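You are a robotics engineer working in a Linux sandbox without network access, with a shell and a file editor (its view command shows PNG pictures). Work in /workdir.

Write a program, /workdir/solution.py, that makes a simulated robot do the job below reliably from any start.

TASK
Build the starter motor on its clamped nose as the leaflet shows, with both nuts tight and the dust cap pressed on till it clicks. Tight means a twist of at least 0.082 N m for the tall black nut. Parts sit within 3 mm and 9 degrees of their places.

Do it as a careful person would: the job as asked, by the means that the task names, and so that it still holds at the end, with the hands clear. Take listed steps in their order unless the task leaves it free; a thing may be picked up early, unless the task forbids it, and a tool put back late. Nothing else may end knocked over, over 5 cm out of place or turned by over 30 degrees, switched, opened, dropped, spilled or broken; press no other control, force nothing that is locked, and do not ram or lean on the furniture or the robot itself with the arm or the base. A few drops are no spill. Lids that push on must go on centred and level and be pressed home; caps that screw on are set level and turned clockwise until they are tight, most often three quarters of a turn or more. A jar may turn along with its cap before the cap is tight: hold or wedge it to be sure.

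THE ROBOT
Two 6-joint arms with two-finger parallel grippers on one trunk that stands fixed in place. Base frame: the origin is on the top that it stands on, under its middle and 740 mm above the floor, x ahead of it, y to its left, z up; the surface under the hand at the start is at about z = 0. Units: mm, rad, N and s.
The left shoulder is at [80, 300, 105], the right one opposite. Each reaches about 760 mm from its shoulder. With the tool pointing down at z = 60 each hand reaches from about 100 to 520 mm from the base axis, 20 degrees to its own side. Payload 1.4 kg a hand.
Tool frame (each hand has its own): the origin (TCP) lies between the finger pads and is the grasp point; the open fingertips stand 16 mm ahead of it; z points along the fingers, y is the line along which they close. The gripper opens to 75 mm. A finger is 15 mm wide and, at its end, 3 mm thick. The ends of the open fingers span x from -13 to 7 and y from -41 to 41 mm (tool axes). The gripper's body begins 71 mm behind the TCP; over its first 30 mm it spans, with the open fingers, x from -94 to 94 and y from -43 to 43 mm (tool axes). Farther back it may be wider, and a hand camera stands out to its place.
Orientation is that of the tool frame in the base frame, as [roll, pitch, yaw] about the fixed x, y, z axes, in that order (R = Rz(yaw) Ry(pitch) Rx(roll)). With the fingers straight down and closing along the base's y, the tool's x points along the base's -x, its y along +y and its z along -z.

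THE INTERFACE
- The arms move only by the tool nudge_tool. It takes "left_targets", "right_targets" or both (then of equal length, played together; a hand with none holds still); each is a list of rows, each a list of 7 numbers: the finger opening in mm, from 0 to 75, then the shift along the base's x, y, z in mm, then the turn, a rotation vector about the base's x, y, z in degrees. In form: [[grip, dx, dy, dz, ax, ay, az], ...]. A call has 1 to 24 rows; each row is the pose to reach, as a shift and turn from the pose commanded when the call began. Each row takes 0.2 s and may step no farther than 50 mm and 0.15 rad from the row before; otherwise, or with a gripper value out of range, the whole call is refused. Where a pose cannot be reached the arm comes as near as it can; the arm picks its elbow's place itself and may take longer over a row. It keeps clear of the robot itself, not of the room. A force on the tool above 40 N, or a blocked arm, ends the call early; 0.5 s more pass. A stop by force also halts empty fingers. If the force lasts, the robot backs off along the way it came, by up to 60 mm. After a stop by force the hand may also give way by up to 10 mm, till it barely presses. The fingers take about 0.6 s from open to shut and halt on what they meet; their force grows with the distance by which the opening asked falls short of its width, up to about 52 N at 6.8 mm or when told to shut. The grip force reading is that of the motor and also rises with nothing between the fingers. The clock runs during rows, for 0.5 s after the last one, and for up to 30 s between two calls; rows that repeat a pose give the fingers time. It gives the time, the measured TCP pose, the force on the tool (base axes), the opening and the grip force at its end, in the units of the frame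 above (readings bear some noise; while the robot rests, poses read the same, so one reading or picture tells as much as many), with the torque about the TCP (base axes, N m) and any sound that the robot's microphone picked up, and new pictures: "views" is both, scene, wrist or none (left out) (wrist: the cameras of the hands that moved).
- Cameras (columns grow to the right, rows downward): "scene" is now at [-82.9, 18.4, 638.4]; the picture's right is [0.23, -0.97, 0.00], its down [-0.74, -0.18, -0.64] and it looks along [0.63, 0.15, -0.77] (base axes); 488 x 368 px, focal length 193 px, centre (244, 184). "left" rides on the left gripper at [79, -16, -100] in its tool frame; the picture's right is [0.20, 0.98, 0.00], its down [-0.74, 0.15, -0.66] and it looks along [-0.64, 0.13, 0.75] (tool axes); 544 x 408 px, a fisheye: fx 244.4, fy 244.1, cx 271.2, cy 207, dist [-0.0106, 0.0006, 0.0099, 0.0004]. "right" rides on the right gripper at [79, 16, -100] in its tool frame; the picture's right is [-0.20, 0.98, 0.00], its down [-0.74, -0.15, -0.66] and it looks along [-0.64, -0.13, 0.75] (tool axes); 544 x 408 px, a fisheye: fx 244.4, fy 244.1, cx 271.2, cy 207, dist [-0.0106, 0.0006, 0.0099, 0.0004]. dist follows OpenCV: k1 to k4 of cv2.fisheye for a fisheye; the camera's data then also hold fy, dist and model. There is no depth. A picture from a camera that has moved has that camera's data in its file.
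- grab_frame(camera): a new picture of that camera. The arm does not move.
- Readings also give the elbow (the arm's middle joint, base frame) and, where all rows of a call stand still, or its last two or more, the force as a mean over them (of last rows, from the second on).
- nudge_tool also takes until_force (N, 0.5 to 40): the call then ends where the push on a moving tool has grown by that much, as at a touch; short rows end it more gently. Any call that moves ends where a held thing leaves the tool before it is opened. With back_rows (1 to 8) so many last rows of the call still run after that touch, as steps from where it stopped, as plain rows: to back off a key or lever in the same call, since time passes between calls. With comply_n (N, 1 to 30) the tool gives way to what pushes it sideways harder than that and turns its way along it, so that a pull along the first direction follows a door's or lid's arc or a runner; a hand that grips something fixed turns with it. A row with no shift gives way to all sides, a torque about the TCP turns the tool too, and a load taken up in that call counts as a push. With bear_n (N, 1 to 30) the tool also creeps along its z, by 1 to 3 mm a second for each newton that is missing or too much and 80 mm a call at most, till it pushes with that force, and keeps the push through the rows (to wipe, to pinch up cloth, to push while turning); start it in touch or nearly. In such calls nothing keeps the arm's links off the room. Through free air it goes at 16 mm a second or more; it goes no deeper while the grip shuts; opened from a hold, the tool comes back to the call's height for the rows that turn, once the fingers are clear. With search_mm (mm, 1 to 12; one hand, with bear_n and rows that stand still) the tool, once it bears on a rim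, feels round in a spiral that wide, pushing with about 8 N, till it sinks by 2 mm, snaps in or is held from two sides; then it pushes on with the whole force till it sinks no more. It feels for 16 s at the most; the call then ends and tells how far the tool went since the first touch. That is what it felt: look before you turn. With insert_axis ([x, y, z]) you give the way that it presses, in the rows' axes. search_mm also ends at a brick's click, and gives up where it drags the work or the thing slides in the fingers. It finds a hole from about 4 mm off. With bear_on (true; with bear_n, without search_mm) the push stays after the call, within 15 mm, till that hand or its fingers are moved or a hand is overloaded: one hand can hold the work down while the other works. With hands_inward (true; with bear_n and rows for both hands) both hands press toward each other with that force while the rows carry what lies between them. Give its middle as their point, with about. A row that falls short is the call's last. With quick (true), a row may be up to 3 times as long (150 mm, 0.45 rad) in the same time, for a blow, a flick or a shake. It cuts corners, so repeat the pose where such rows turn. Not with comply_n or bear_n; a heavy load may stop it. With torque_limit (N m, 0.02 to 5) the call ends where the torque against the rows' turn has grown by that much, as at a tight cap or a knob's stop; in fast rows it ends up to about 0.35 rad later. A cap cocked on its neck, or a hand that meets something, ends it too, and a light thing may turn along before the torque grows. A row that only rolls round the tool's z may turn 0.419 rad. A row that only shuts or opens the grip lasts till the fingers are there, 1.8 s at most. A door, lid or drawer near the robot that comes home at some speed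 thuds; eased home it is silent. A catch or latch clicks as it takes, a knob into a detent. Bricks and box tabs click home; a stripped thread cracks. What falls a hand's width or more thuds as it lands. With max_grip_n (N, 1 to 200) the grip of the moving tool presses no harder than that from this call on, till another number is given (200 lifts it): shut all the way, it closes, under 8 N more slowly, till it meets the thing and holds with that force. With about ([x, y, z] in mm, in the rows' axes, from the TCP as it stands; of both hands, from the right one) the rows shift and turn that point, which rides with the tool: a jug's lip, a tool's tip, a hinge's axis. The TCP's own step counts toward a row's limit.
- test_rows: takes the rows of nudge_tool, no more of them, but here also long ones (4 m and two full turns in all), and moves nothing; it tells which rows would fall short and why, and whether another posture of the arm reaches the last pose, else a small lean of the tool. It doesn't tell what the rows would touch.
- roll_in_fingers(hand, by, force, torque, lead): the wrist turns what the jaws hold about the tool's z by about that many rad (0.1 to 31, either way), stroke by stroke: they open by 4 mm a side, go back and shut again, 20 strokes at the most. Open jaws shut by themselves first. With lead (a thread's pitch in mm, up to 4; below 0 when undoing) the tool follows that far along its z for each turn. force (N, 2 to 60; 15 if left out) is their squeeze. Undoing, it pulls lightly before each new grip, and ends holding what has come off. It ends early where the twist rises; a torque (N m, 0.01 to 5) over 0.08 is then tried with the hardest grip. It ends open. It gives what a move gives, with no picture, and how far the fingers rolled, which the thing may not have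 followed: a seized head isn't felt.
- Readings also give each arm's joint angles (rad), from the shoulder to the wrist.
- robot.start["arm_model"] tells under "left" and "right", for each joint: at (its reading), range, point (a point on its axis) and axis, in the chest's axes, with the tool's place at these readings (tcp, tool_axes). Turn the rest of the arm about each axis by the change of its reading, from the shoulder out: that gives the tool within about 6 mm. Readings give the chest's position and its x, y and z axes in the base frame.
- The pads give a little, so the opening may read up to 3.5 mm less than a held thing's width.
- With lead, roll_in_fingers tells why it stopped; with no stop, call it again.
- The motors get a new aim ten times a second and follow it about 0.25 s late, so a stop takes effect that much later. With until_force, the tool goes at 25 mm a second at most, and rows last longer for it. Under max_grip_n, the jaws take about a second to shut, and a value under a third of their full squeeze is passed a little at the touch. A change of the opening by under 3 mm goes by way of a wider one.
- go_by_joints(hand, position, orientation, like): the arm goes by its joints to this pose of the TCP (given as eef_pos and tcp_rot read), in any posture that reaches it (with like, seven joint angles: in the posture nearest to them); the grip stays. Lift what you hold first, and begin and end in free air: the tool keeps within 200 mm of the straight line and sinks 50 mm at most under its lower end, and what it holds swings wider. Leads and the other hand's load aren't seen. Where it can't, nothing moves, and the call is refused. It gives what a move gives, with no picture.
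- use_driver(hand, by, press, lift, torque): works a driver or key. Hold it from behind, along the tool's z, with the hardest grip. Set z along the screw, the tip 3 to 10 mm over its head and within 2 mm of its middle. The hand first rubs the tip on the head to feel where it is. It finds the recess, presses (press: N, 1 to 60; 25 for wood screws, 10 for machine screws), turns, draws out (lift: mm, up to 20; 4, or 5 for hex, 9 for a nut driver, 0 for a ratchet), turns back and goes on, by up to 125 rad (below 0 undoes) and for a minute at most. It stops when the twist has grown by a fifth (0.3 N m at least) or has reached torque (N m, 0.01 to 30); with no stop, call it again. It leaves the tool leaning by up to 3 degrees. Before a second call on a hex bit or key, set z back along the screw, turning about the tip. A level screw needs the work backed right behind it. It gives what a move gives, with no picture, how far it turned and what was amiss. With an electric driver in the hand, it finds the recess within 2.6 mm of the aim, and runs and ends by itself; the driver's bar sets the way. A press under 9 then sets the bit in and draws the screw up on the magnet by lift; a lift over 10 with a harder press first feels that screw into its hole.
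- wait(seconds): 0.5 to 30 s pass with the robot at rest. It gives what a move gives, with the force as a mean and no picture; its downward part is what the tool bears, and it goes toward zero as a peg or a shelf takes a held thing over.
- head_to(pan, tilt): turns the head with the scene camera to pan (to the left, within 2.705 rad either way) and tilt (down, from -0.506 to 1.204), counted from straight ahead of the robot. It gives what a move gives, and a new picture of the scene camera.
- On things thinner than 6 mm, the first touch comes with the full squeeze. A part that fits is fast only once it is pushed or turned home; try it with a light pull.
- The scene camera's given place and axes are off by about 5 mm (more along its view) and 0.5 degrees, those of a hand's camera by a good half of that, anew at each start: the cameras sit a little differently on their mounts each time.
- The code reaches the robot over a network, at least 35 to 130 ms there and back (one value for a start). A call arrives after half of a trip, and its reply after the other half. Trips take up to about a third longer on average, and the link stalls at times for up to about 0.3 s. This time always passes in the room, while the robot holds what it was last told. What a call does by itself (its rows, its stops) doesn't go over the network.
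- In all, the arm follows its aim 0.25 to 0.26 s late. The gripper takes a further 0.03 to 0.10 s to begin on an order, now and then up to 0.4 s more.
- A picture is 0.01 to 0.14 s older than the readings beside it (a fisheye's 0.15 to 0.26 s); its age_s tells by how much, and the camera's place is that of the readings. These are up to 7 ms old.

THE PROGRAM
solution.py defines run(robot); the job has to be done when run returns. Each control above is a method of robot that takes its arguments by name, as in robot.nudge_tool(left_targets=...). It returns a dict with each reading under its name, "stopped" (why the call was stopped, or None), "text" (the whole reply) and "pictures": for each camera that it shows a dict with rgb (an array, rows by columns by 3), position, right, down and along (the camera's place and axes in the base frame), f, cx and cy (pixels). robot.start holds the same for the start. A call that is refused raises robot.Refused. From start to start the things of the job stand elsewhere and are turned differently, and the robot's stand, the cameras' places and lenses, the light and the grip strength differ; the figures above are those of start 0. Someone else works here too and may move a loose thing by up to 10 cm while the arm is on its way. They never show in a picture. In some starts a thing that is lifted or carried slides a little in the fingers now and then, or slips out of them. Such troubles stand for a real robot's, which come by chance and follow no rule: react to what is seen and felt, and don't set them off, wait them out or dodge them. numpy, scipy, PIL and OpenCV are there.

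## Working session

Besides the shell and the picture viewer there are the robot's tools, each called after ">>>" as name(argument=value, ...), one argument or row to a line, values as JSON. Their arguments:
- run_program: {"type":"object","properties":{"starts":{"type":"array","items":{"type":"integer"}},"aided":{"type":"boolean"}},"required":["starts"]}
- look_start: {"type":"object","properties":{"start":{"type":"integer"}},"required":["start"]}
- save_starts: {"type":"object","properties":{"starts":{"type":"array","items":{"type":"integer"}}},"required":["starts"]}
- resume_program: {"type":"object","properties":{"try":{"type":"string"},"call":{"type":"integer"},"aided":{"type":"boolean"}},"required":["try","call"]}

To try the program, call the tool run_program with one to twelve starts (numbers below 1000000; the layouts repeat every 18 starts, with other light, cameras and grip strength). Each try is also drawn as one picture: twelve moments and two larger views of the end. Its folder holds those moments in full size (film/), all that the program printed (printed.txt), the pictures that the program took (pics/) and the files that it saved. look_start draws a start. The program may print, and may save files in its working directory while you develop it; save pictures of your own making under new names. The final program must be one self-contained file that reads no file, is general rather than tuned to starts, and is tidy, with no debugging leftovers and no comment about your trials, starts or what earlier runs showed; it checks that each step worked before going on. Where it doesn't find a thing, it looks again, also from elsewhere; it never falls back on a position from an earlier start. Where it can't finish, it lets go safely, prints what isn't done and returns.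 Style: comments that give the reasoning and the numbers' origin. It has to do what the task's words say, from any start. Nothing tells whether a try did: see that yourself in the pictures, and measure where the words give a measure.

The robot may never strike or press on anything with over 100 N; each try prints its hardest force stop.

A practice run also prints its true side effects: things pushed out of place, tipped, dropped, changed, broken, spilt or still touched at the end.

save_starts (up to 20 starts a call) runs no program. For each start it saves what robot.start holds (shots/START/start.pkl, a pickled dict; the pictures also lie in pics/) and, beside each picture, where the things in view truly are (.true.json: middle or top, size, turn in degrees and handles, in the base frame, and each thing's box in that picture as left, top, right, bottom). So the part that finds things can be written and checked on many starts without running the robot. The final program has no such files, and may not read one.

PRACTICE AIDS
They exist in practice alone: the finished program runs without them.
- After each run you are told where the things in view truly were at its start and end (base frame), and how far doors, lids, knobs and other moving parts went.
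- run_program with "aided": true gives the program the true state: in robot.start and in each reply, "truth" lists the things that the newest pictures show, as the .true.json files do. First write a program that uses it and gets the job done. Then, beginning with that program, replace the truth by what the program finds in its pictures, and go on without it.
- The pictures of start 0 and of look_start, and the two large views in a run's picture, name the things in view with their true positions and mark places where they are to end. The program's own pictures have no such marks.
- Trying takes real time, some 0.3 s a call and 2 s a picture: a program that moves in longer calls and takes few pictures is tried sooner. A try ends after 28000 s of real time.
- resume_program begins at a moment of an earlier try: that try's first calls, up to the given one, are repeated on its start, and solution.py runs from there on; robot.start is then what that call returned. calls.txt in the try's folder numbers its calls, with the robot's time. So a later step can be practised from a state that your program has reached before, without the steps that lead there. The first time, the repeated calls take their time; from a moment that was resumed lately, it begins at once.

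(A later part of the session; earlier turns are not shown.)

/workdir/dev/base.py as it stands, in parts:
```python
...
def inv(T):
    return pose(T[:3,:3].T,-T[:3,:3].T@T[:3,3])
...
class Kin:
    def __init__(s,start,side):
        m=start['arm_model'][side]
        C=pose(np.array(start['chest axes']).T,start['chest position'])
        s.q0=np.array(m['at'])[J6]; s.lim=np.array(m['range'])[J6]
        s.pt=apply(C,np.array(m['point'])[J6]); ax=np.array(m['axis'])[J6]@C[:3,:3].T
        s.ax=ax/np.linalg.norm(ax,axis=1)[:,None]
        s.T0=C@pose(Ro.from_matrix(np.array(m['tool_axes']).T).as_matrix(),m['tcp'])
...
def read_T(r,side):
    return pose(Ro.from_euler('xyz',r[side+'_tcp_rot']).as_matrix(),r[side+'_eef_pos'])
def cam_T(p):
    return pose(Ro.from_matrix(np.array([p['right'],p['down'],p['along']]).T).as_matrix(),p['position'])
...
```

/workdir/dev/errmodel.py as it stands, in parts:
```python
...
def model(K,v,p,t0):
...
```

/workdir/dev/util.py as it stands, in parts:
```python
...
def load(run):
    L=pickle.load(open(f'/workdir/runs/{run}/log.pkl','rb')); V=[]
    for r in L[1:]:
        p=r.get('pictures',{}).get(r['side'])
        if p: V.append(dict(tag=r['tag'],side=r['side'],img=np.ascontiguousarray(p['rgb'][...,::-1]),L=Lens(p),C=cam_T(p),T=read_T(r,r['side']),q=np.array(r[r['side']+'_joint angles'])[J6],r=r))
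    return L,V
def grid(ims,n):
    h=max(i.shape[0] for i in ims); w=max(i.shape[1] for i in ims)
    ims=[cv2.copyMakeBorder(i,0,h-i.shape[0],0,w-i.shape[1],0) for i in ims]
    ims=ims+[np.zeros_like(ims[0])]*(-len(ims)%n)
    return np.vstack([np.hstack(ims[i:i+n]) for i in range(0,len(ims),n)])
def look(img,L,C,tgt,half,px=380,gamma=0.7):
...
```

View /workdir/tmp/a.png

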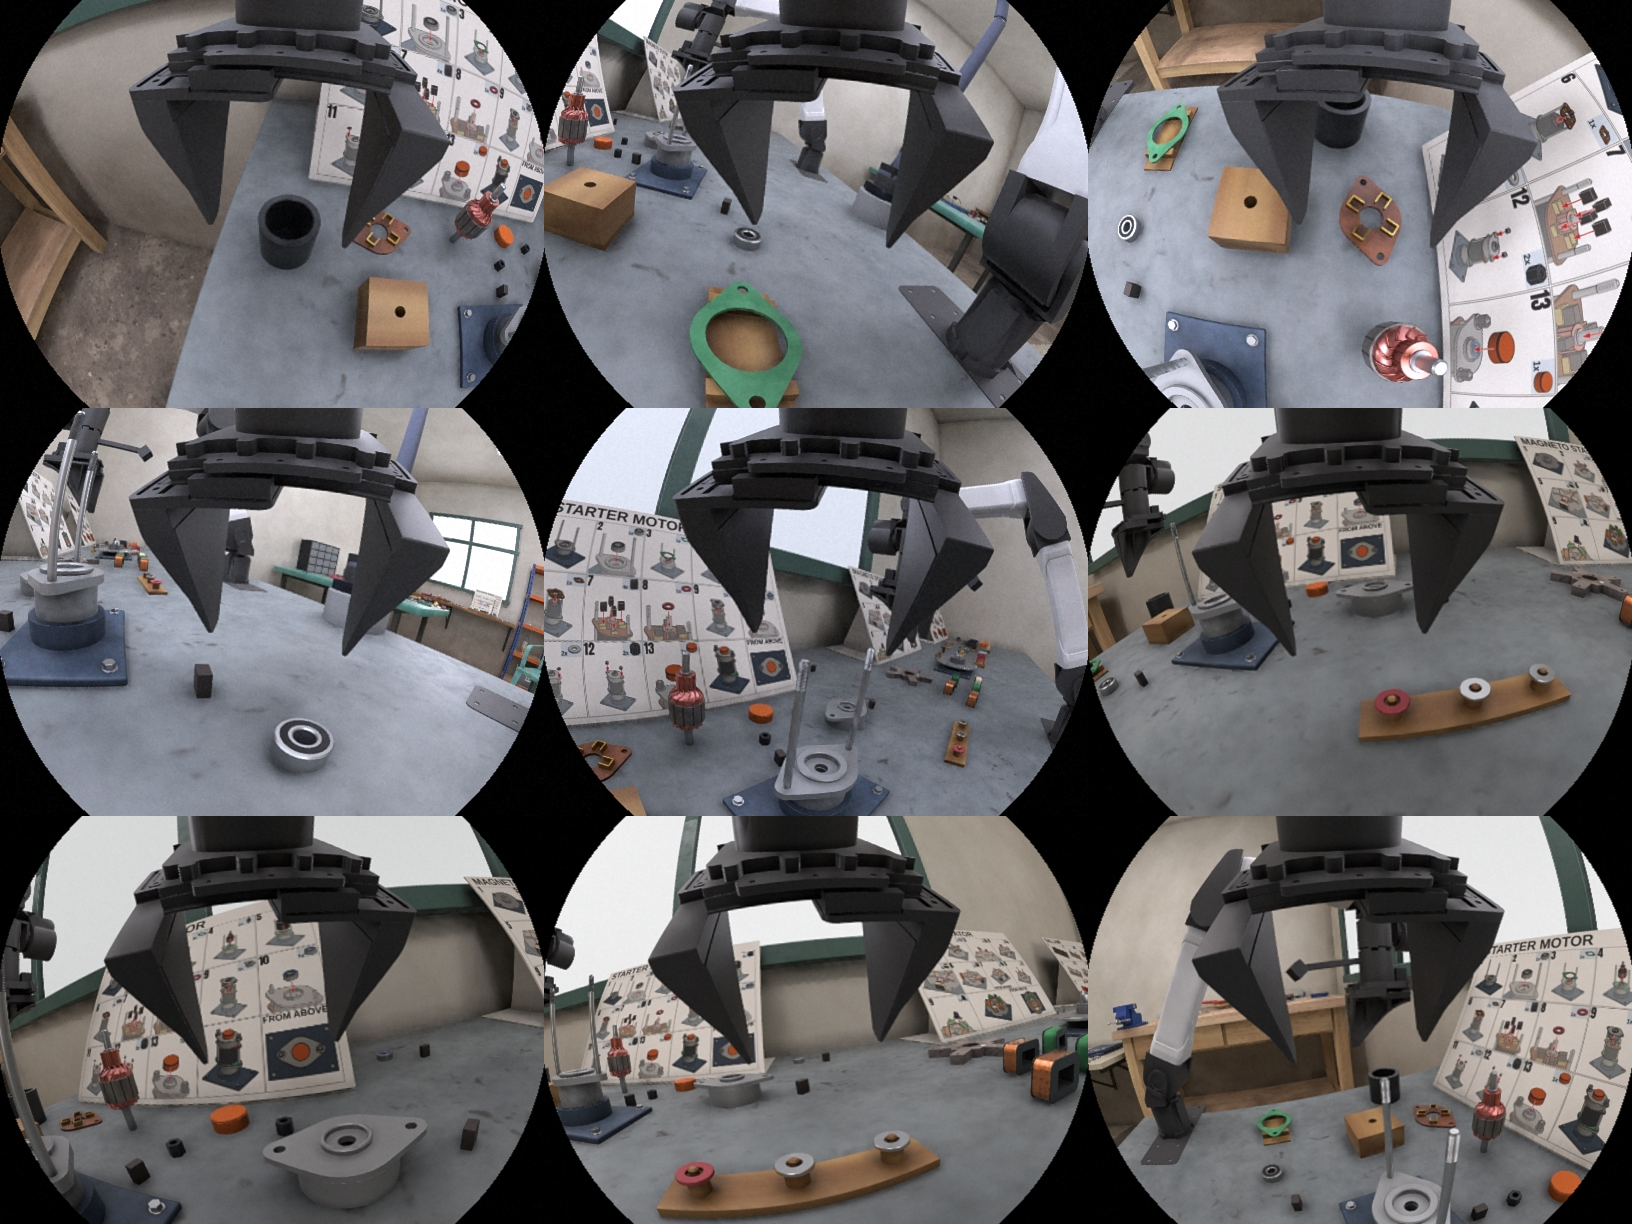

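```bash
mkdir -p /workdir/dev/src && cd /workdir/dev && rm -f ../tmp/V*.pkl ../tmp/ba*.pkl && cat > src/a_geometry.py <<'EOF'
"""Builds the starter motor on its clamped nose.

The arms read their own pose only to about a centimetre, while the parts fit with half a
millimetre of play. So the program first calibrates both arms on the mottled bench top and maps
it, and from then on steers by the hand cameras: outline models of the part and of the motor are
fitted to the same picture, and the hand makes good the difference. Touch tells how deep a part
went. Lengths are in mm and angles in rad; a pose is a 4x4 matrix in the frame of the map, whose
plane z = 0 is the bench top.
"""
import itertools

import cv2
import numpy as np
from scipy.spatial import ConvexHull
from scipy.spatial.transform import Rotation

# ---------------------------------------------------------------------------------------------
# Poses
# ---------------------------------------------------------------------------------------------
X, Y, Z = 0, 1, 2
DEG = np.pi / 180


def shift(x=0.0, y=0.0, z=0.0):
    """A translation; arrays give a stack of poses, here and in the functions below."""
    pose = np.tile(np.eye(4), np.broadcast(x, y, z).shape + (1, 1))
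    pose[..., X, 3], pose[..., Y, 3], pose[..., Z, 3] = x, y, z
    return pose


def turn(axis, angle):
    pose = np.tile(np.eye(4), np.shape(angle) + (1, 1))
    i, j = (axis + 1) % 3, (axis + 2) % 3
    pose[..., i, i] = pose[..., j, j] = np.cos(angle)
    pose[..., j, i] = np.sin(angle)
    pose[..., i, j] = -pose[..., j, i]
    return pose


def inverse(pose):
    return np.linalg.inv(pose)


def apply(pose, points):
    return np.asarray(points, float) @ pose[:3, :3].T + pose[:3, 3]


def from_vector(vector):
    """The pose for a shift and a rotation vector."""
    pose = shift(*vector[:3])
    pose[:3, :3] = cv2.Rodrigues(np.array(vector[3:], float))[0]
    return pose


def difference(to, start):
    """Shift and rotation vector, in the map's axes, that lead from one pose to another."""
    rotation = to[..., :3, :3] @ np.swapaxes(start[..., :3, :3], -1, -2)
    return np.concatenate([to[..., :3, 3] - start[..., :3, 3],
                           Rotation.from_matrix(rotation).as_rotvec()], -1)


def moved(pose, step):
    """The reverse of difference()."""
    return shift(*pose[:3, 3]) @ from_vector(step) @ shift(*-pose[:3, 3]) @ pose


def length(vectors):
    return np.linalg.norm(vectors, axis=-1)


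def unit(vectors):
    return vectors / (length(vectors)[..., None] + 1e-12)


def yaw_of(pose):
    return np.arctan2(pose[Y, X], pose[X, X])


def tilt_of(pose):
    return np.arccos(np.clip(pose[Z, Z], -1, 1))


def hand_pose(heading, lean):
    """Fingers down, their tips swung toward the heading by the lean; the camera trails."""
    return turn(Z, heading) @ turn(Y, np.pi - lean)


# ---------------------------------------------------------------------------------------------
# Kinematics. The lengths and ranges are those of robot.start["arm_model"], restated for the
# arm stretched straight up, so that both arms share them.
# ---------------------------------------------------------------------------------------------
SHOULDER = np.array([60.1, 300.0, 105.0])
AXES = (Z, Y, Y, Y, X, Z)
LINKS = shift([20.2, 0, -60, 0, 0, 44.05], 0, [0, 264, 244.8, 73.9, 0, 166.35])
JOINT_MIN = np.array([-2.583, -1.536, 0.035, -1.536, -1.536, -2.059])
JOINT_MAX = np.array([2.583, 2.059, 3.054, 1.536, 1.536, 2.059])


def chain(base, joints):
    """The frames at the six joints and, last, that of the tool."""
    frames = [np.broadcast_to(base, joints.shape[:-1] + (4, 4))]
    for i, axis in enumerate(AXES):
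        frames.append(frames[-1] @ turn(axis, joints[..., i]) @ LINKS[i])
    return np.stack(frames, -3)


def solve_joints(base, tool):
    """Joint angles for a tool pose, elbow up; NaN beyond the arm's length.

    The last two axes meet in the plane of the arm, which leaves a planar two-link problem."""
    wrist = inverse(base) @ tool @ inverse(LINKS[5])
    swing = np.arctan2(wrist[..., Y, 3], wrist[..., X, 3])
    wrist = inverse(LINKS[0]) @ turn(Z, -swing) @ wrist
    pitch = np.arctan2(wrist[..., X, Z], wrist[..., Z, Z]) % (2 * np.pi)
    out = wrist[..., X, 3] - LINKS[3, Z, 3] * np.sin(pitch)
    up = wrist[..., Z, 3] - LINKS[3, Z, 3] * np.cos(pitch)
    upper, fore = length(LINKS[1:3, :3, 3])
    with np.errstate(invalid="ignore"):
        bend = np.arccos((out ** 2 + up ** 2 - upper ** 2 - fore ** 2) / (2 * upper * fore))
    shoulder = np.arctan2(out, up) - np.arctan2(fore * np.sin(bend), upper + fore * np.cos(bend))
    elbow = bend - np.arctan2(LINKS[2, X, 3], LINKS[2, Z, 3])
    return np.stack([swing, shoulder, elbow, pitch - shoulder - elbow,
                     -np.arcsin(np.clip(wrist[..., Y, Z], -1, 1)),
                     np.arctan2(wrist[..., Y, X], wrist[..., Y, Y])], -1)


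def joint_margin(joints):
    margin = np.minimum(joints - JOINT_MIN, JOINT_MAX - joints).min(-1)
    return np.nan_to_num(margin, nan=-1.0)


def gravity_torques(joints):
    """N m on each joint, for rough link masses; the calibration scales their effect."""
    frames = chain(np.eye(4), joints)
    at = frames[:, :3, 3]
    centres = np.vstack([(at[:5] + at[1:6]) / 2, apply(frames[6], [-25, 0, -95])])
    weights = np.outer([0, 1.3, 0.9, 0.46, 0.37, 0.8], [0, 0, -9.81e-3])
    return np.array([np.cross(centres[i:] - at[i], weights[i:]).sum(0) @ frames[i, :3, axis]
                     for i, axis in enumerate(AXES)])


class ArmModel:
    """Where an arm truly is, given its readings.

    Its errors: zero offsets of the joints, the seat of the base, the seat of the camera, the
    joints' give per N m, and the slack of the wrist joints, which falls to the loaded side."""
    OFFSET, BASE, MOUNT, GIVE, SLACK = (slice(i, i + 6) for i in range(0, 30, 6))
    USUAL = np.r_[np.zeros(6), 0, 0, 0, 0, -0.015, 0, np.zeros(6),
                  0, 0.0007, 0.0003, 0.0037, 0.002, 0.002, 0, 0, 0, [0.0023] * 3]
    SPREAD = np.r_[0.025, 0.01, 0.01, 0.025, 0.025, 0.025, 2, 2, 2, 0.006, 0.006, 0,
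                   [2.5] * 3, [0.003] * 3, 0, 0.0003, 0.0003, [0.0015] * 3, 0, 0, 0, [0.001] * 3]
    # What no calibration removes: above all the first joint's slack, which gravity doesn't load.
    SCATTER = np.array([0.0022, 0.0008, 0.0008, 0.001, 0.0015, 0.0015])

    def __init__(self, side, mount):
        self.nominal_base = shift(*SHOULDER * (1, 1 if side == "left" else -1, 1))
        self.nominal_mount = mount
        self.errors = self.USUAL.copy()
        self.doubt = np.diag(self.SPREAD)       # columns: the errors' one-sigma directions

    def base(self, errors=None):
        return self.nominal_base @ from_vector((self.errors if errors is None else errors)[self.BASE])

    def mount(self, errors=None):
        return self.nominal_mount @ from_vector((self.errors if errors is None else errors)[self.MOUNT])

    def bend(self, torques, errors):
        return (errors[self.OFFSET] + errors[self.GIVE] * torques
                + errors[self.SLACK] * np.tanh(torques / 0.1))

    def true_joints(self, read):
        return read + self.bend(gravity_torques(read), self.errors)

    def read_joints(self, true):
        guess = true - self.errors[self.OFFSET]
        return true - self.bend(gravity_torques(guess), self.errors)

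    def camera(self, read, scatter=0.0):
        return chain(self.base(), self.true_joints(read) + scatter)[6] @ self.mount()

    def camera_doubt(self, read):
        """How the camera moves for one sigma of each doubt, and then of each joint's scatter."""
        small = 1e-3
        torques = gravity_torques(read)
        trials = self.errors + small * np.vstack([self.doubt.T, np.zeros((6, len(self.errors)))])
        joints = np.array([read + self.bend(torques, errors) for errors in trials])
        joints[-6:] += small * np.diag(self.SCATTER)
        tools = chain(np.array([self.base(errors) for errors in trials]), joints)[:, 6]
        cameras = tools @ np.array([self.mount(errors) for errors in trials])
        return difference(cameras, self.camera(read)).T / small


class Lens:
    """OpenCV's fisheye model."""

    def __init__(self, picture):
        self.focal = np.array([picture["f"], picture["fy"]])
        self.centre = np.array([picture["cx"], picture["cy"]])
        self.stretch = np.r_[picture["dist"][::-1], 1]

    def project(self, points):
        radius = np.hypot(points[..., X], points[..., Y]) + 1e-9
        angle = np.arctan2(radius, points[..., Z])
        scale = angle * np.polyval(self.stretch, angle ** 2) / radius
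        return points[..., :2] * scale[..., None] * self.focal + self.centre

    def rays(self, pixels):
        flat = (pixels - self.centre) / self.focal
        angle = radius = length(flat)
        for _ in range(6):
            angle = radius / np.polyval(self.stretch, angle ** 2)
        return np.concatenate([unit(flat) * np.sin(angle)[..., None], np.cos(angle)[..., None]], -1)


EOF
ls ../runs/005_start7 ../runs/005_start7/pics | head -30; cat ../runs/005_start7/pics/$(ls ../runs/005_start7/pics | grep json | sed -n 5p); head -5 ../runs/005_start7/calls.txt; cat t.py; export OMP_NUM_THREADS=1; python -c "
from util import *
L=pickle.load(open('../runs/005_start7/log.pkl','rb'))
for i,r in enumerate(L): print(i,r.get('tag'),r.get('side'),list(r.get('pictures',{})),r.get('left_finger_gap'),r.get('right_finger_gap'))
p=[r for r in L if r.get('pictures')][2]['pictures']; print({k:v for k,v in list(p.values())[0].items() if k!='rgb'})
"
```

```text
../runs/005_start7:
calls.txt
film
film.png
log.pkl
pics
printed.txt
solution.py

../runs/005_start7/pics:
000_left.json
000_left.png
000_right.json
000_right.png
000_scene.json
000_scene.png
004_left.json
004_left.png
004_right.json
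004_right.png
004_scene.json
004_scene.png
009_left.json
009_left.png
009_right.json
009_right.png
009_scene.json
009_scene.png
014_left.json
014_left.png
{"position": [149.8, -13.8, 243.6], "right": [0.1973, 0.9802, 0.0188], "down": [0.677, -0.15, 0.7206], "along": [0.7091, -0.1294, -0.6931], "f": 244.4, "cx": 271.2, "cy": 207.0, "fy": 244.1, "dist": [-0.0106, 0.0006, 0.0099, 0.0004], "model": "fisheye", "age_s": 0.231}1 3.6 s nudge_tool
2 6.4 s nudge_tool
3 7.2 s nudge_tool
4 8.6 s nudge_tool
5 11.1 s wait
from util import *
from scipy.optimize import least_squares
D=[]
for s in (0,3,7,11):
    for r in pickle.load(open(f'../runs/004_start{s}/log.pkl','rb'))[1:]:
        sd=r['side']; D.append((1 if sd=='left' else -1,np.array(r[sd+'_joint angles'])[J6],read_T(r,sd)))
def tr(*p): return pose(None,p)
def res(x):
    o=[]
    for sg,q,T in D:
        F=tr(x[0],sg*x[1],x[2])@pose(Rz(-sg*q[0]))@tr(x[3],0,0)@pose(Ry(q[1]))@tr(x[4],0,x[5])@pose(Ry(q[2]))@tr(x[6],0,x[7])@pose(Ry(q[3]))@tr(x[8],x[9],x[10])@pose(Rx(-sg*(q[4]-np.pi/2)))@tr(0,x[17],0)@pose(Rz(-sg*q[5]))@pose(rot(x[14:17]),x[11:14])
        o+=[*(F[:3,3]-T[:3,3]),*(300*rotvec(F[:3,:3].T@T[:3,:3]))]
    return np.array(o)
r=least_squares(res,[60,300,105,20,0,264,-60,245,0,0,74,44,0,166,0,0,0,0]); print(r.x.round(3),r.fun.std())
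print(res([60,300,105,20,0,264,-60,245,0,0,74,44.2,0,166,0,0,0,0]).reshape(-1,6).std(0))
0 start None ['scene', 'right', 'left'] 75.0 75.0
1 l left [] 75.0 75.0
2 r right [] 75.0 75.0
3 pair left ['scene', 'right', 'left'] 75.0 75.0
4 l left [] 75.0 75.0
5 r right [] 75.0 75.0
6 pair left ['scene', 'right', 'left'] 75.0 75.0
7 l left [] 75.0 75.0
8 r right [] 75.0 75.0
9 pair left ['scene', 'right', 'left'] 75.0 75.0
10 l left [] 75.0 75.0
11 r right [] 75.0 75.0
12 pair left ['scene', 'right', 'left'] 75.0 75.0
13 l left [] 75.0 75.0
14 r right ['right'] 75.0 75.0
15 grip right ['right'] 75.0 60.0
16 grip right ['right'] 75.0 45.0
17 grip right ['right'] 75.0 30.0
18 grip right ['right'] 75.0 15.0
19 grip right ['right'] 75.0 0.0
20 r right [] 75.0 0.0
21 d right [] 75.0 0.0
22 d right [] 75.0 0.0
23 d right [] 75.0 0.0
24 d right [] 75.0 0.0
25 d right [] 75.0 0.0
26 d right [] 75.0 0.0
27 d right [] 75.0 0.0
28 d right [] 75.0 0.0
29 d right [] 75.0 0.0
30 d right [] 75.0 0.0
31 d right [] 75.0 0.0
32 d right [] 75.0 0.0
33 d right [] 75.0 0.0
34 d right [] 75.0 0.0
35 d right [] 75.0 0.0
36 y right [] 75.0 0.0
37 y right [] 75.0 0.0
38 y right [] 75.0 0.0
39 x right [] 75.0 0.0
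40 x right [] 75.0 0.0
41 x right [] 75.0 0.0
42 u right [] 75.0 0.0
43 u right [] 75.0 0.0
44 u right [] 75.0 0.0
45 u right [] 75.0 0.0
46 u right [] 75.0 0.0
47 until right [] 75.0 0.0
48 u right [] 75.0 0.0
{'position': array([-73.8,  -0.4, 650.1]), 'right': array([-0.0047, -1.    ,  0.    ]), 'down': array([-0.6686,  0.0032, -0.7436]), 'along': array([ 0.7436, -0.0035, -0.6686]), 'f': 187.4, 'cx': 244.0, 'cy': 184.0, 'age_s': 0.037}
```

```bash
cd /workdir/dev && export OMP_NUM_THREADS=1; python -c "
from util import *
L=pickle.load(open('../runs/005_start7/log.pkl','rb'))
ims=[]
for i,sd in ((3,'left'),(6,'left'),(6,'right'),(9,'left'),(12,'left'),(12,'right')):
    r=L[i]; p=r['pictures'][sd]; o='left' if sd=='right' else 'right'
    T=read_T(r,o)
    im,pr=look(np.ascontiguousarray(p['rgb'][...,::-1]),Lens(p),cam_T(p),apply(T,[-10,0,-90]),150,520,0.55)
    for a,c in zip(np.eye(3),((0,0,255),(0,255,0),(255,0,0))):
        cv2.line(im,tuple(pr(T[:3,3]).astype(int)),tuple(pr(apply(T,a*30)).astype(int)),c,1)
    ims.append(im)
cv2.imwrite('../tmp/a.png',grid(ims,3))
"
```

```text
(no output)
```

View /workdir/tmp/a.png

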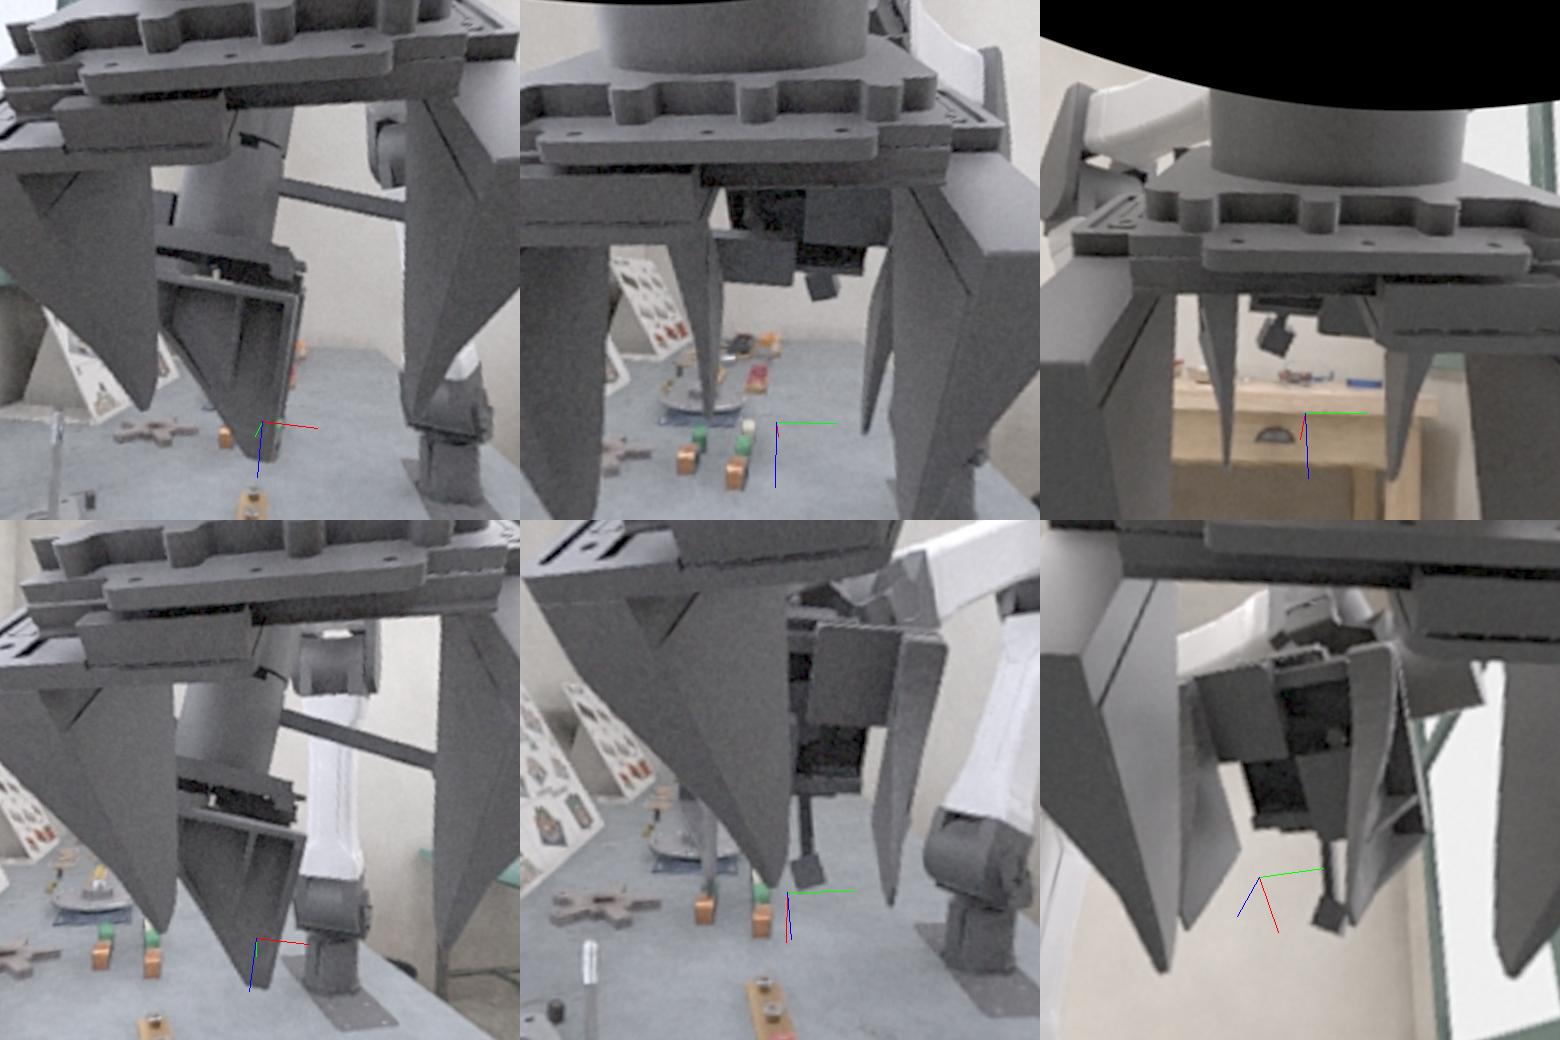

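```bash
cd /workdir/dev && cat > t.py <<'EOF'
from util import *
from scipy.spatial import ConvexHull
L=pickle.load(open('../runs/005_start7/log.pkl','rb'))
TIP=[(x,y,z) for x,z,t in((6,16,2.5),(-6,16,2.5),(6.5,-6,7.5),(-28,-6,7.5)) for y in(0,t)]
ROOT=[(6.5,0,-6),(6.5,7.5,-6),(-28,0,-6),(-28,7.5,-6),(7,3,-47),(7,23,-47),(7,3,-60),(7,10,-60),(-83,0,-60),(-83,10,-60)]
def bx(x0,x1,y0,y1,z0,z1): return [(x,y,z) for x in(x0,x1) for y in(y0,y1) for z in(z0,z1)]
ims=[]
for i,sd in ((14,'right'),(16,'right'),(18,'right'),(3,'left')):
    r=L[i]; p=r['pictures'][sd]; g=r[sd+'_finger_gap']; X=inv(cam_T(p))@read_T(r,sd); Ln=Lens(p)
    im=cv2.resize((255*(p['rgb'][...,::-1]/255.)**.6).astype(np.uint8),None,fx=2,fy=2,interpolation=cv2.INTER_CUBIC)
    S=[(np.array(s)+(0,g/2,0))*(1,k,1) for s in(TIP,ROOT) for k in(1,-1)]+[np.array(bx(-94,8,-43,43,-90,-60))]
    for s in S:
        P=np.vstack([s[a]+(s[b]-s[a])*np.linspace(0,1,40)[:,None] for a in range(len(s)) for b in range(a)])
        m=np.zeros(im.shape[:2],np.uint8)
        for f in ConvexHull(s).simplices:
            Q=np.vstack([s[a]+(s[b]-s[a])*np.linspace(0,1,9)[:,None] for a,b in zip(f,np.roll(f,-1))])
            cv2.fillPoly(m,[(Ln.project(apply(X,Q))*2+1).astype(np.int32)],1)
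        cv2.drawContours(im,cv2.findContours(m,0,1)[0],-1,(0,255,0),1)
    ims.append(cv2.rotate(im,1)[:560,150:950])
cv2.imwrite('../tmp/a.png',grid(ims,2))
EOF
export OMP_NUM_THREADS=1; python t.py
```

```text
(no output)
```

View /workdir/tmp/a.png

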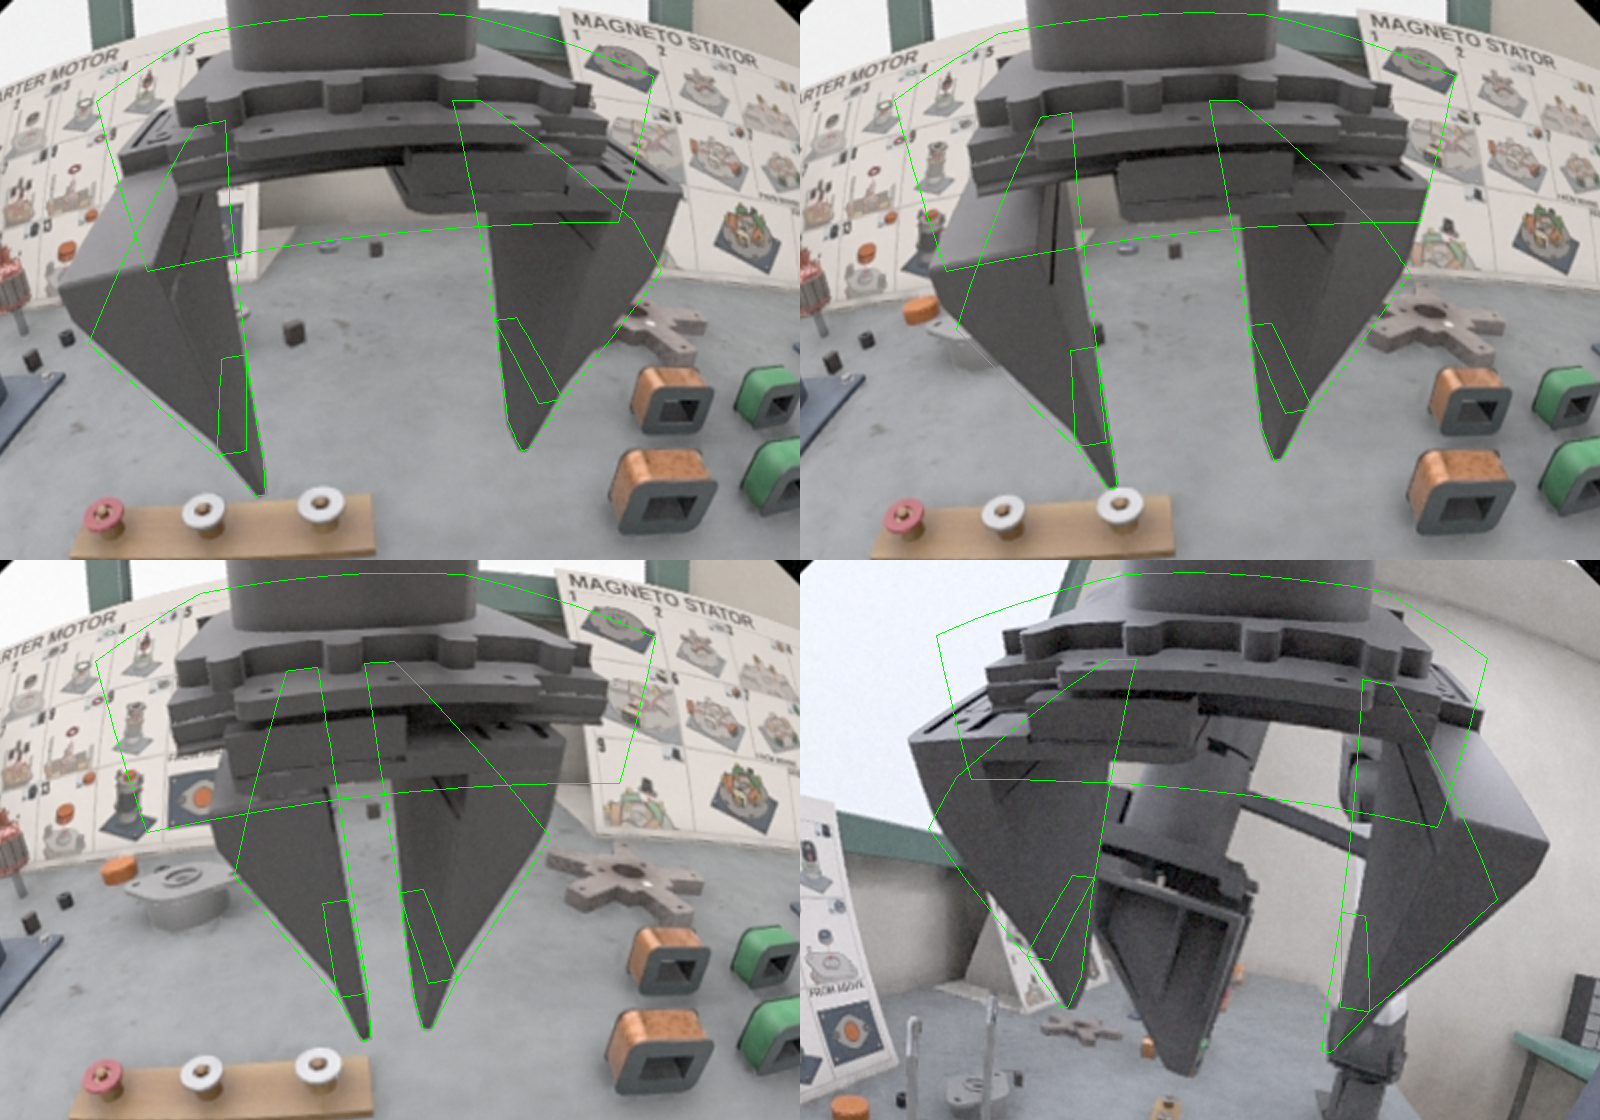

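```bash
cd /workdir/dev && cat > src/b_shapes.py <<'EOF'
# ---------------------------------------------------------------------------------------------
# Shapes
# ---------------------------------------------------------------------------------------------
class Solid:
    """A convex body."""

    def __init__(self, corners):
        self.corners = np.array(corners, float)
        planes = np.unique(ConvexHull(self.corners).equations.round(5), axis=0)
        self.normals, self.offsets = planes[:, :3].T, planes[:, 3]
        self.low, self.high = self.corners.min(0), self.corners.max(0)

    def distance(self, points):
        """Never more than the true distance; negative inside."""
        return (points @ self.normals + self.offsets).max(-1)

    def crossing(self, points, eye):
        """At which fractions of their way the lines from the points to the eye enter and leave."""
        rate = (eye - points) @ self.normals + 1e-9
        at = -(points @ self.normals + self.offsets + 0.03) / rate
        return np.where(rate < 0, at, 0).max(1).clip(0), np.where(rate > 0, at, 1).min(1)

    def hides(self, points, eye):
        return np.less(*self.crossing(points, eye))


def block(xs, ys, zs):
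    return list(itertools.product(xs, ys, zs))


def outline(circles, count):
    """Corners of the convex line round some circles (x, y, radius), counter-clockwise."""
    circles = np.array(circles, float)
    angles = (np.arange(count) + 0.01) * 2 * np.pi / count
    outward = np.c_[np.cos(angles), np.sin(angles)]
    touched = circles[(outward @ circles[:, :2].T + circles[:, 2]).argmax(1)]
    corners = touched[:, :2] + touched[:, 2:] * outward
    return corners[length(corners - np.roll(corners, 1, 0)) > 1e-6]


def along_outline(circles, spacing, z):
    """Evenly spaced points on that line at the height z, and its directions there."""
    corners = outline(circles, 120)
    corners = np.c_[corners, np.full(len(corners), z)]
    sides = np.roll(corners, -1, 0) - corners
    run = np.r_[0, np.cumsum(length(sides))]
    count = max(6, round(run[-1] / spacing))
    places = (np.arange(count) + 0.5) * run[-1] / count
    side = np.searchsorted(run, places) - 1
    return corners[side] + unit(sides[side]) * (places - run[side])[:, None], unit(sides[side])


class Prism(Solid):
    """An upright prism round some circles, with round holes. A bare number stands for a circle
    about the axis; marks are the radii of rings that show on its top."""

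    def __init__(self, circles, bottom, top, holes=(), marks=(), chamfer=0.0, show_foot=True):
        self.circles = np.array([(0, 0, circles)] if np.isscalar(circles) else circles, float)
        self.holes = [(0, 0, hole) if np.isscalar(hole) else hole for hole in holes]
        self.bottom, self.top = bottom, top
        self.rim = outline(self.circles, 120)
        super().__init__([(*corner, z) for corner in outline(self.circles, 24) for z in (bottom, top)])
        self.spacing = np.clip(length(self.high - self.low) / 35, 0.8, 3)
        rim = self.circles - (0, 0, chamfer)
        lines = [(rim, top - chamfer, 1, 1)] + [(rim, bottom + chamfer, 1, -1)] * show_foot
        lines += [([hole], z, -1, up) for hole in self.holes for z, up in ((top, 1), (bottom, -1))]
        lines += [([(0, 0, mark)], top, 0, 1) for mark in marks]
        rows = []
        for line, z, outward, up in lines:
            points, directions = along_outline(line, self.spacing, z)
            rows.append(np.c_[points, directions, outward * np.cross(directions, [0, 0, 1]),
                              np.full(len(points), up)])
        self.points, self.directions, self.wall_normals, self.up = np.split(np.vstack(rows), [3, 6, 9], 1)

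    def hides(self, points, eye):
        crossings = self.crossing(points, eye)
        hidden = np.less(*crossings)
        ends = np.array([points + (eye - points) * at[:, None] for at in crossings])
        for *centre, radius in self.holes:
            hidden &= length(ends[..., :2] - centre).max(0) > radius + 0.03
        return hidden

    def edges(self, eye):
        """Points on its edges and contour as seen from the eye, and the lines' directions."""
        sight = eye - self.points
        # Where a wall looks thinner than about four pixels, its crease blurs into the contour.
        crease = ((sight * self.wall_normals).sum(1) > 0) & (sight[:, Z] * self.up[:, 0] > 0)
        thin = (self.top - self.bottom) * (sight * self.wall_normals).sum(1) < 0.015 * length(sight) ** 2
        uprights = self.rim
        if self.circles[0, 2] > 0:
            spokes = self.rim - eye[:2]
            ahead = spokes.mean(0)
            bearing = np.arctan2(spokes @ (-ahead[Y], ahead[X]), spokes @ ahead)
            uprights = self.rim[[bearing.argmin(), bearing.argmax()]]
        heights = np.arange(self.bottom + 1, self.top - 0.9, self.spacing)
        walls = np.c_[np.repeat(uprights, len(heights), 0), np.tile(heights, len(uprights))]
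        keep = ~(crease & thin)
        return (np.vstack([self.points[keep], walls]),
                np.vstack([self.directions[keep], np.tile([0, 0, 1.0], (len(walls), 1))]))

    def skin(self):
        """Points on its wall, some 5 mm apart, to keep the hand away from."""
        heights = np.linspace(self.top, self.bottom, 1 + int((self.top - self.bottom + 2) / 6))
        return np.vstack([along_outline(self.circles, 5, z)[0] for z in heights])


STUD = 36.0     # from the motor's axis to either stud, along the x of the nose


def at_studs(radius):
    return [(STUD, 0, radius), (-STUD, 0, radius)]


def flange(radius, ear):
    return [(0, 0, radius)] + at_studs(ear)


def rectangle(xs, ys, angle=0.0):
    return apply(turn(Z, angle), block(xs, ys, [0]))


def hand_solids(gap, mount):
    """The fingers, the gripper's body, its motor and the camera on its stalk, in tool axes."""
    finger = np.array(block((-6, 6), (0, 2.5), [16]) + block([7], (0, 26), [-60])
                      + block([-83], (0, 12), [-60])) + (0, gap / 2, 0)
    motor = [(*corner, z) for corner in outline([(-44, 0, 34)], 8) for z in (-90, -200)]
    camera = [*apply(mount, block((-10, 10), (-10, 10), (-22, -1))), *block([-20], (-8, 8), (-135, -115))]
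    return [Solid(finger), Solid(finger * (1, -1, 1)), Solid(block((-94, 8), (-44, 44), (-92, -60))),
            Solid(motor), Solid(camera)]


EOF
cat > build.py <<'EOF'
"""usage: build.py [final | devfile.py [KEY=VALUE ...]]"""
import sys,glob,os
D=os.path.dirname(os.path.abspath(__file__))
def source(): return ''.join(open(f).read() for f in sorted(glob.glob(D+'/src/*.py'))).rstrip()+'\n'
if __name__=='__main__':
    s=source(); open(D+'/S.py','w').write(s)
    if len(sys.argv)>1:
        if sys.argv[1]!='final':
            s+='\n\nOPT=dict(%s)\n'%','.join(sys.argv[2:])+open(D+'/'+sys.argv[1]).read()
        open(D+'/../solution.py','w').write(s)
EOF
python build.py; cat > pick_survey.py <<'EOF'
from S import *
import pickle
np.set_printoptions(suppress=True,linewidth=200,precision=2)
st=pickle.load(open('../shots/0/start.pkl','rb')); p=st['pictures']['left']
C=np.eye(4); C[:3,:3]=Rotation.from_matrix(np.array([p['right'],p['down'],p['along']]).T).as_matrix(); C[:3,3]=p['position']
T=np.eye(4); T[:3,:3]=Rotation.from_euler('xyz',st['left_tcp_rot']).as_matrix(); T[:3,3]=st['left_eef_pos']
M=ArmModel('left',inverse(T)@C); Ln=Lens(p); HS=hand_solids(0,M.nominal_mount); HP=np.vstack([s.corners for s in HS])
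gx,gy=np.meshgrid(np.arange(0,641,32.),np.arange(-100,581,32.)); G=np.c_[gx.ravel(),gy.ravel(),0*gx.ravel()]
G=G[(length(G[:,:2]-(40,300))>110)&((G[:,0]<540)|(G[:,1]>190))&(length(G[:,:2]-(60,300))<590)]
rng=np.random.default_rng(1); tex=(G[:,1]<370)&(G[:,0]<520)&(rng.random(len(G))<.6)
wt=np.where(G[:,1]>400,.35,1)*np.where(G[:,1]<-10,.3,1)
Q=rng.uniform(JOINT_MIN+.15,JOINT_MAX-.15,(120000,6)); Q[:,0]=rng.uniform(-1.3,1.2,len(Q)); F=chain(M.base(),Q); Tt=F[:,6]
P=np.einsum('nij,kj->nki',Tt[:,:3,:3],HP)+Tt[:,None,:3,3]; Cm=Tt@M.nominal_mount
ok=(P[...,2].min(1)>178)&(P[...,0].max(1)<425)&(P[...,0].min(1)>40)&(P[...,1].min(1)>-60)&(length(P[...,:2]-(60,300)).min(1)>110)&(Cm[:,2,3]<340)&(Cm[:,2,2]<-.45)&(Tt[:,2,2]<-.3)&(F[:,2,0,3]>-20)
cand=[]
for q,c in zip(Q[ok][:1800],Cm[ok]):
    L=apply(inverse(c),G); uv=Ln.project(L); res=length(L)**2/c[2,3]/244
    v=(length(uv-(271,207))<255)&(uv[:,1]>8)&(uv[:,1]<400)
    Gt=apply(M.nominal_mount,L)
    for s in HS[:4]: v&=~s.hides(Gt,M.nominal_mount[:3,3])
    cand.append((q,c,v,res,M.camera_doubt(q)))
print(ok.sum(),len(cand))
def evaluate(I,verbose=False):
    n=len(I); N=30+6*n; H=np.eye(N); Sx=np.zeros((len(G),2,N)); Sw=np.zeros(len(G)); cov=np.zeros(len(G))
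    for k,i in enumerate(I):
        q,c,v,res,D=cand[i]; cov+=v/res**2; u=v&tex&(res<2.4); d=G[u]-c[:3,3]; w=1/(.35*res[u])**2
        A=np.zeros((len(d),2,3)); A[:,0,0]=A[:,1,1]=1; A[:,:,2]=-d[:,:2]/d[:,2:]
        J=np.concatenate([A,np.cross(d[:,None],A)],2)@D; ix=np.r_[:30,30+6*k:36+6*k]
        Jf=(J*np.sqrt(w)[:,None,None]).reshape(-1,36); H[np.ix_(ix,ix)]+=Jf.T@Jf
        Sx[np.ix_(u,[0,1],ix)]+=J*w[:,None,None]; Sw[u]+=w
    B=(Sx/np.sqrt(Sw+1e-9)[:,None,None]).reshape(-1,N); Cv=np.linalg.inv(H-B.T@B); s=np.sqrt(np.diag(Cv))[:30]*M.SPREAD
    a=np.sqrt((s[12:15]**2).sum()+(200*s[1:6]**1)@(200*s[1:6])*.3); b=(wt/(cov+.35)).sum()/wt.sum()
    if verbose: print(s[12:15],s[:6]*1000,a,b)
    return .4*a+b
I=list(rng.choice(len(cand),12)); best=evaluate(I)
for it in range(9000):
    J=list(I); J[it%12]=rng.integers(len(cand)); e=evaluate(J)
    if e<best: best,I=e,J
evaluate(I,True)
for i in sorted(I,key=lambda i:(cand[i][0][5]>0,cand[i][0][0])): print(cand[i][0],cand[i][1][:3,3].round(),cand[i][1][:3,2])
EOF
export OMP_NUM_THREADS=1; time python pick_survey.py
```

```text
89 89
[0.41 0.31 0.31] [24.92  2.98  4.54  3.42  1.02  3.13] 0.9936167424471003 0.5235180590304209
[-0.69 -0.33  2.18  0.75  1.05 -0.84] [ 93. 129. 293.] [ 0.33 -0.75 -0.58]
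[-0.66  0.08  1.45  1.32 -0.16 -1.61] [265.  -2. 293.] [ 0.49  0.57 -0.65]
[-0.5  -0.09  1.73  1.22  0.23 -1.62] [255.  41. 311.] [ 0.29  0.36 -0.89]
[-0.5  -0.09  1.73  1.22  0.23 -1.62] [255.  41. 311.] [ 0.29  0.36 -0.89]
[ 0.69 -0.03  1.74  1.35  0.54 -1.84] [387. 400. 329.] [-0.24 -0.06 -0.97]
[ 0.69 -0.03  1.74  1.35  0.54 -1.84] [387. 400. 329.] [-0.24 -0.06 -0.97]
[ 0.73 -0.3   2.12  0.87  1.02 -1.12] [257. 320. 332.] [ 0.63  0.14 -0.77]
[ 0.94 -0.47  1.89  1.28  0.59 -0.7 ] [203. 308. 333.] [ 0.45  0.62 -0.65]
[ 0.94 -0.47  1.89  1.28  0.59 -0.7 ] [203. 308. 333.] [ 0.45  0.62 -0.65]
[-0.8   0.2   1.33  1.37 -0.31  1.56] [378. 164. 338.] [-0.02 -0.53 -0.85]
[-0.65 -0.2   2.12  0.53 -1.    1.6 ] [300. 269. 327.] [ 0.74 -0.19 -0.65]
[-0.6  -0.3   1.85  1.29 -0.23  1.32] [273. 306. 304.] [ 0.22 -0.64 -0.74]
real	0m27.039s
user	0m25.989s
sys	0m0.552s
```

```bash
cd /workdir/dev && python - <<'EOF'
s=open('pick_survey.py').read()
s=s.replace("Q=rng.uniform(JOINT_MIN+.15,JOINT_MAX-.15,(120000,6)); Q[:,0]=rng.uniform(-1.3,1.2,len(Q));","Q=rng.uniform([-1.3,-.8,.9,.3,-1.2,-1.9],[1.3,.6,2.4,1.42,1.2,1.9],(150000,6));")
s=s.replace("(Cm[:,2,3]<340)","(Cm[:,2,3]<330)").replace("return .4*a+b","return .3*a+b+sum(.02*np.exp(-length(cand[i][1][:3,3]-cand[j][1][:3,3])**2/50**2) for k,i in enumerate(I) for j in I[:k])").replace('range(9000)','range(16000)')
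open('pick_survey.py','w').write(s)
EOF
export OMP_NUM_THREADS=1; time python pick_survey.py
```

```text
1188 1188
[0.41 0.36 0.38] [24.93  2.64  3.94  3.1   0.87  3.13] 0.9776937007257461 0.4801826105793708
[-0.93 -0.34  1.95  1.13  0.26 -1.63] [ 94.  26. 317.] [ 0.47  0.09 -0.88]
[-0.79 -0.4   2.34  0.35  0.78 -1.  ] [ 84.  94. 248.] [ 0.57 -0.69 -0.45]
[-0.66 -0.13  1.57  1.37 -0.07 -1.68] [220.  26. 328.] [ 0.45  0.51 -0.73]
[-0.4  -0.14  1.72  1.32  0.14 -1.72] [277.  69. 315.] [ 0.19  0.47 -0.86]
[ 0.23 -0.04  1.62  1.38  0.03 -1.58] [375. 245. 300.] [-0.13  0.6  -0.79]
[ 0.49  0.05  1.75  1.31  0.67 -1.69] [401. 329. 328.] [-0.15 -0.06 -0.99]
[ 0.85 -0.23  1.98  1.42  0.72 -0.72] [227. 320. 320.] [ 0.34  0.21 -0.92]
[ 0.86  0.01  1.69  1.34  0.51 -1.87] [374. 466. 329.] [-0.23 -0.08 -0.97]
[-0.95  0.18  1.31  1.42 -0.1   1.64] [354. 106. 323.] [-0.3  -0.55 -0.78]
[-0.84 -0.31  2.06  1.41 -0.65  1.72] [288. 251. 323.] [-0.02 -0.06 -1.  ]
[-0.23 -0.04  1.46  1.36 -0.04  1.4 ] [333. 360. 330.] [ 0.36 -0.68 -0.64]
[-0.1  -0.2   1.94  1.41 -0.59  1.39] [250. 417. 321.] [ 0.25 -0.11 -0.96]
real	0m56.829s
user	0m55.366s
sys	0m0.776s
```

```bash
cd /workdir/dev && cat > exp3.py <<'EOF'
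import pickle
SURVEY=np.array([[0.1,-0.2,1.65,1.35,0.1,-0.1],[0.85,-0.25,2.0,1.4,0.7,-0.7],[0.85,0,1.7,1.35,0.5,-1.85],[0.5,0.05,1.75,1.3,0.7,-1.7],[0.25,-0.05,1.6,1.4,0.05,-1.6],[-0.4,-0.15,1.7,1.3,0.15,-1.7],[-0.65,-0.15,1.6,1.35,-0.05,-1.7],[-0.95,-0.35,1.95,1.15,0.25,-1.6],[-0.8,-0.4,2.35,0.35,0.8,-1.0],[-0.95,0.2,1.3,1.4,-0.1,1.65],[-0.85,-0.3,2.05,1.4,-0.65,1.7],[-0.25,-0.05,1.45,1.35,-0.05,1.4],[-0.1,-0.2,1.95,1.4,-0.6,1.4]])
PARK=np.array([0.3,-0.75,1.75,1.3,0,0])
def read_pose(r,side):
    T=shift(*r[side+'_eef_pos']); T[:3,:3]=Rotation.from_euler('xyz',r[side+'_tcp_rot']).as_matrix(); return T
def run(robot):
    LOG=[dict(robot.start)]; cmd={s:read_pose(robot.start,s) for s in('left','right')}
    def go(side,q,pic):
        sg=1 if side=='left' else -1; B=shift(*SHOULDER*(1,sg,1)); q=q*[sg,1,1,1,sg,sg]; q0=solve_joints(B,cmd[side])
        for n in range(1,90):
            Ts=chain(B,q0+(q-q0)*np.linspace(0,1,n+1)[:,None])[:,6]; d=difference(Ts[1:],Ts[:-1])
            if length(d[:,:3]).max()<40 and length(d[:,3:]).max()<.14: break
        Ts=list(Ts[1:])+[Ts[-1]]*2
        while Ts:
            a,Ts=np.array(Ts[:24]),Ts[24:]; d=difference(a,cmd[side]); d[:,3:]/=DEG
            r=robot.nudge_tool(**{side+'_targets':[[75]+x for x in d.tolist()]}); cmd[side]=a[-1]
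            if r['stopped'] or 'reach' in r['text']: print(side,q,r['text'][:200]); cmd[side]=read_pose(r,side)
        if pic:
            p=dict(robot.grab_frame(camera=side)); p['side']=side; p['r']=dict(r); LOG.append(p)
    go('right',PARK,0)
    for side in('left','right'):
        for q in SURVEY: go(side,q,1)
        go(side,PARK,0)
    LOG.append(dict(robot.head_to(pan=0,tilt=.9)))
    pickle.dump(LOG,open('log.pkl','wb'))
EOF
python build.py exp3.py && cd .. && export OMP_NUM_THREADS=1 && python -c "
from solution import *
B=shift(*SHOULDER); mt=shift(79,-16,-100); HP=np.vstack([s.corners for s in hand_solids(75,mt)])
W=[np.array([0,.435,1.26,1.45,0,0]),*SURVEY,PARK,np.array([0,.435,1.26,1.45,0,0])]
for a,b in zip(W,W[1:]):
    P=np.vstack([apply(T,HP) for T in chain(B,a+(b-a)*np.linspace(0,1,20)[:,None])[:,6]]); print(P.min(0).round(),P.max(0).round(),chain(B,b)[6,:3,3].round())
"
```

```text
[180. 236. 118.] [491. 372. 426.] [303. 303. 213.]
[150. 244. 156.] [377. 500. 426.] [270. 344. 194.]
[150. 308. 159.] [387. 548. 369.] [347. 449. 199.]
[199. 285. 180.] [430. 548. 369.] [389. 320. 199.]
[271. 239. 171.] [430. 485. 401.] [361. 323. 201.]
[233.  57. 177.] [412. 425. 403.] [307. 122. 211.]
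[205.  15. 184.] [366. 244. 429.] [280.  89. 229.]
[ 73.  -2. 168.] [344. 206. 429.] [145.  37. 199.]
[ 70. -34. 144.] [256. 186. 382.] [146.   3. 187.]
[ 72. -49. 132.] [375. 186. 410.] [326.  32. 214.]
[142. -46. 173.] [375. 282. 410.] [292. 241. 193.]
[142. 112. 173.] [428. 366. 445.] [385. 270. 247.]
[216. 177. 172.] [428. 425. 445.] [282. 408. 193.]
[ 75. 231. 172.] [342. 437. 479.] [216. 348. 288.]
[ 75. 236. 118.] [491. 403. 482.] [397. 300. 134.]
```

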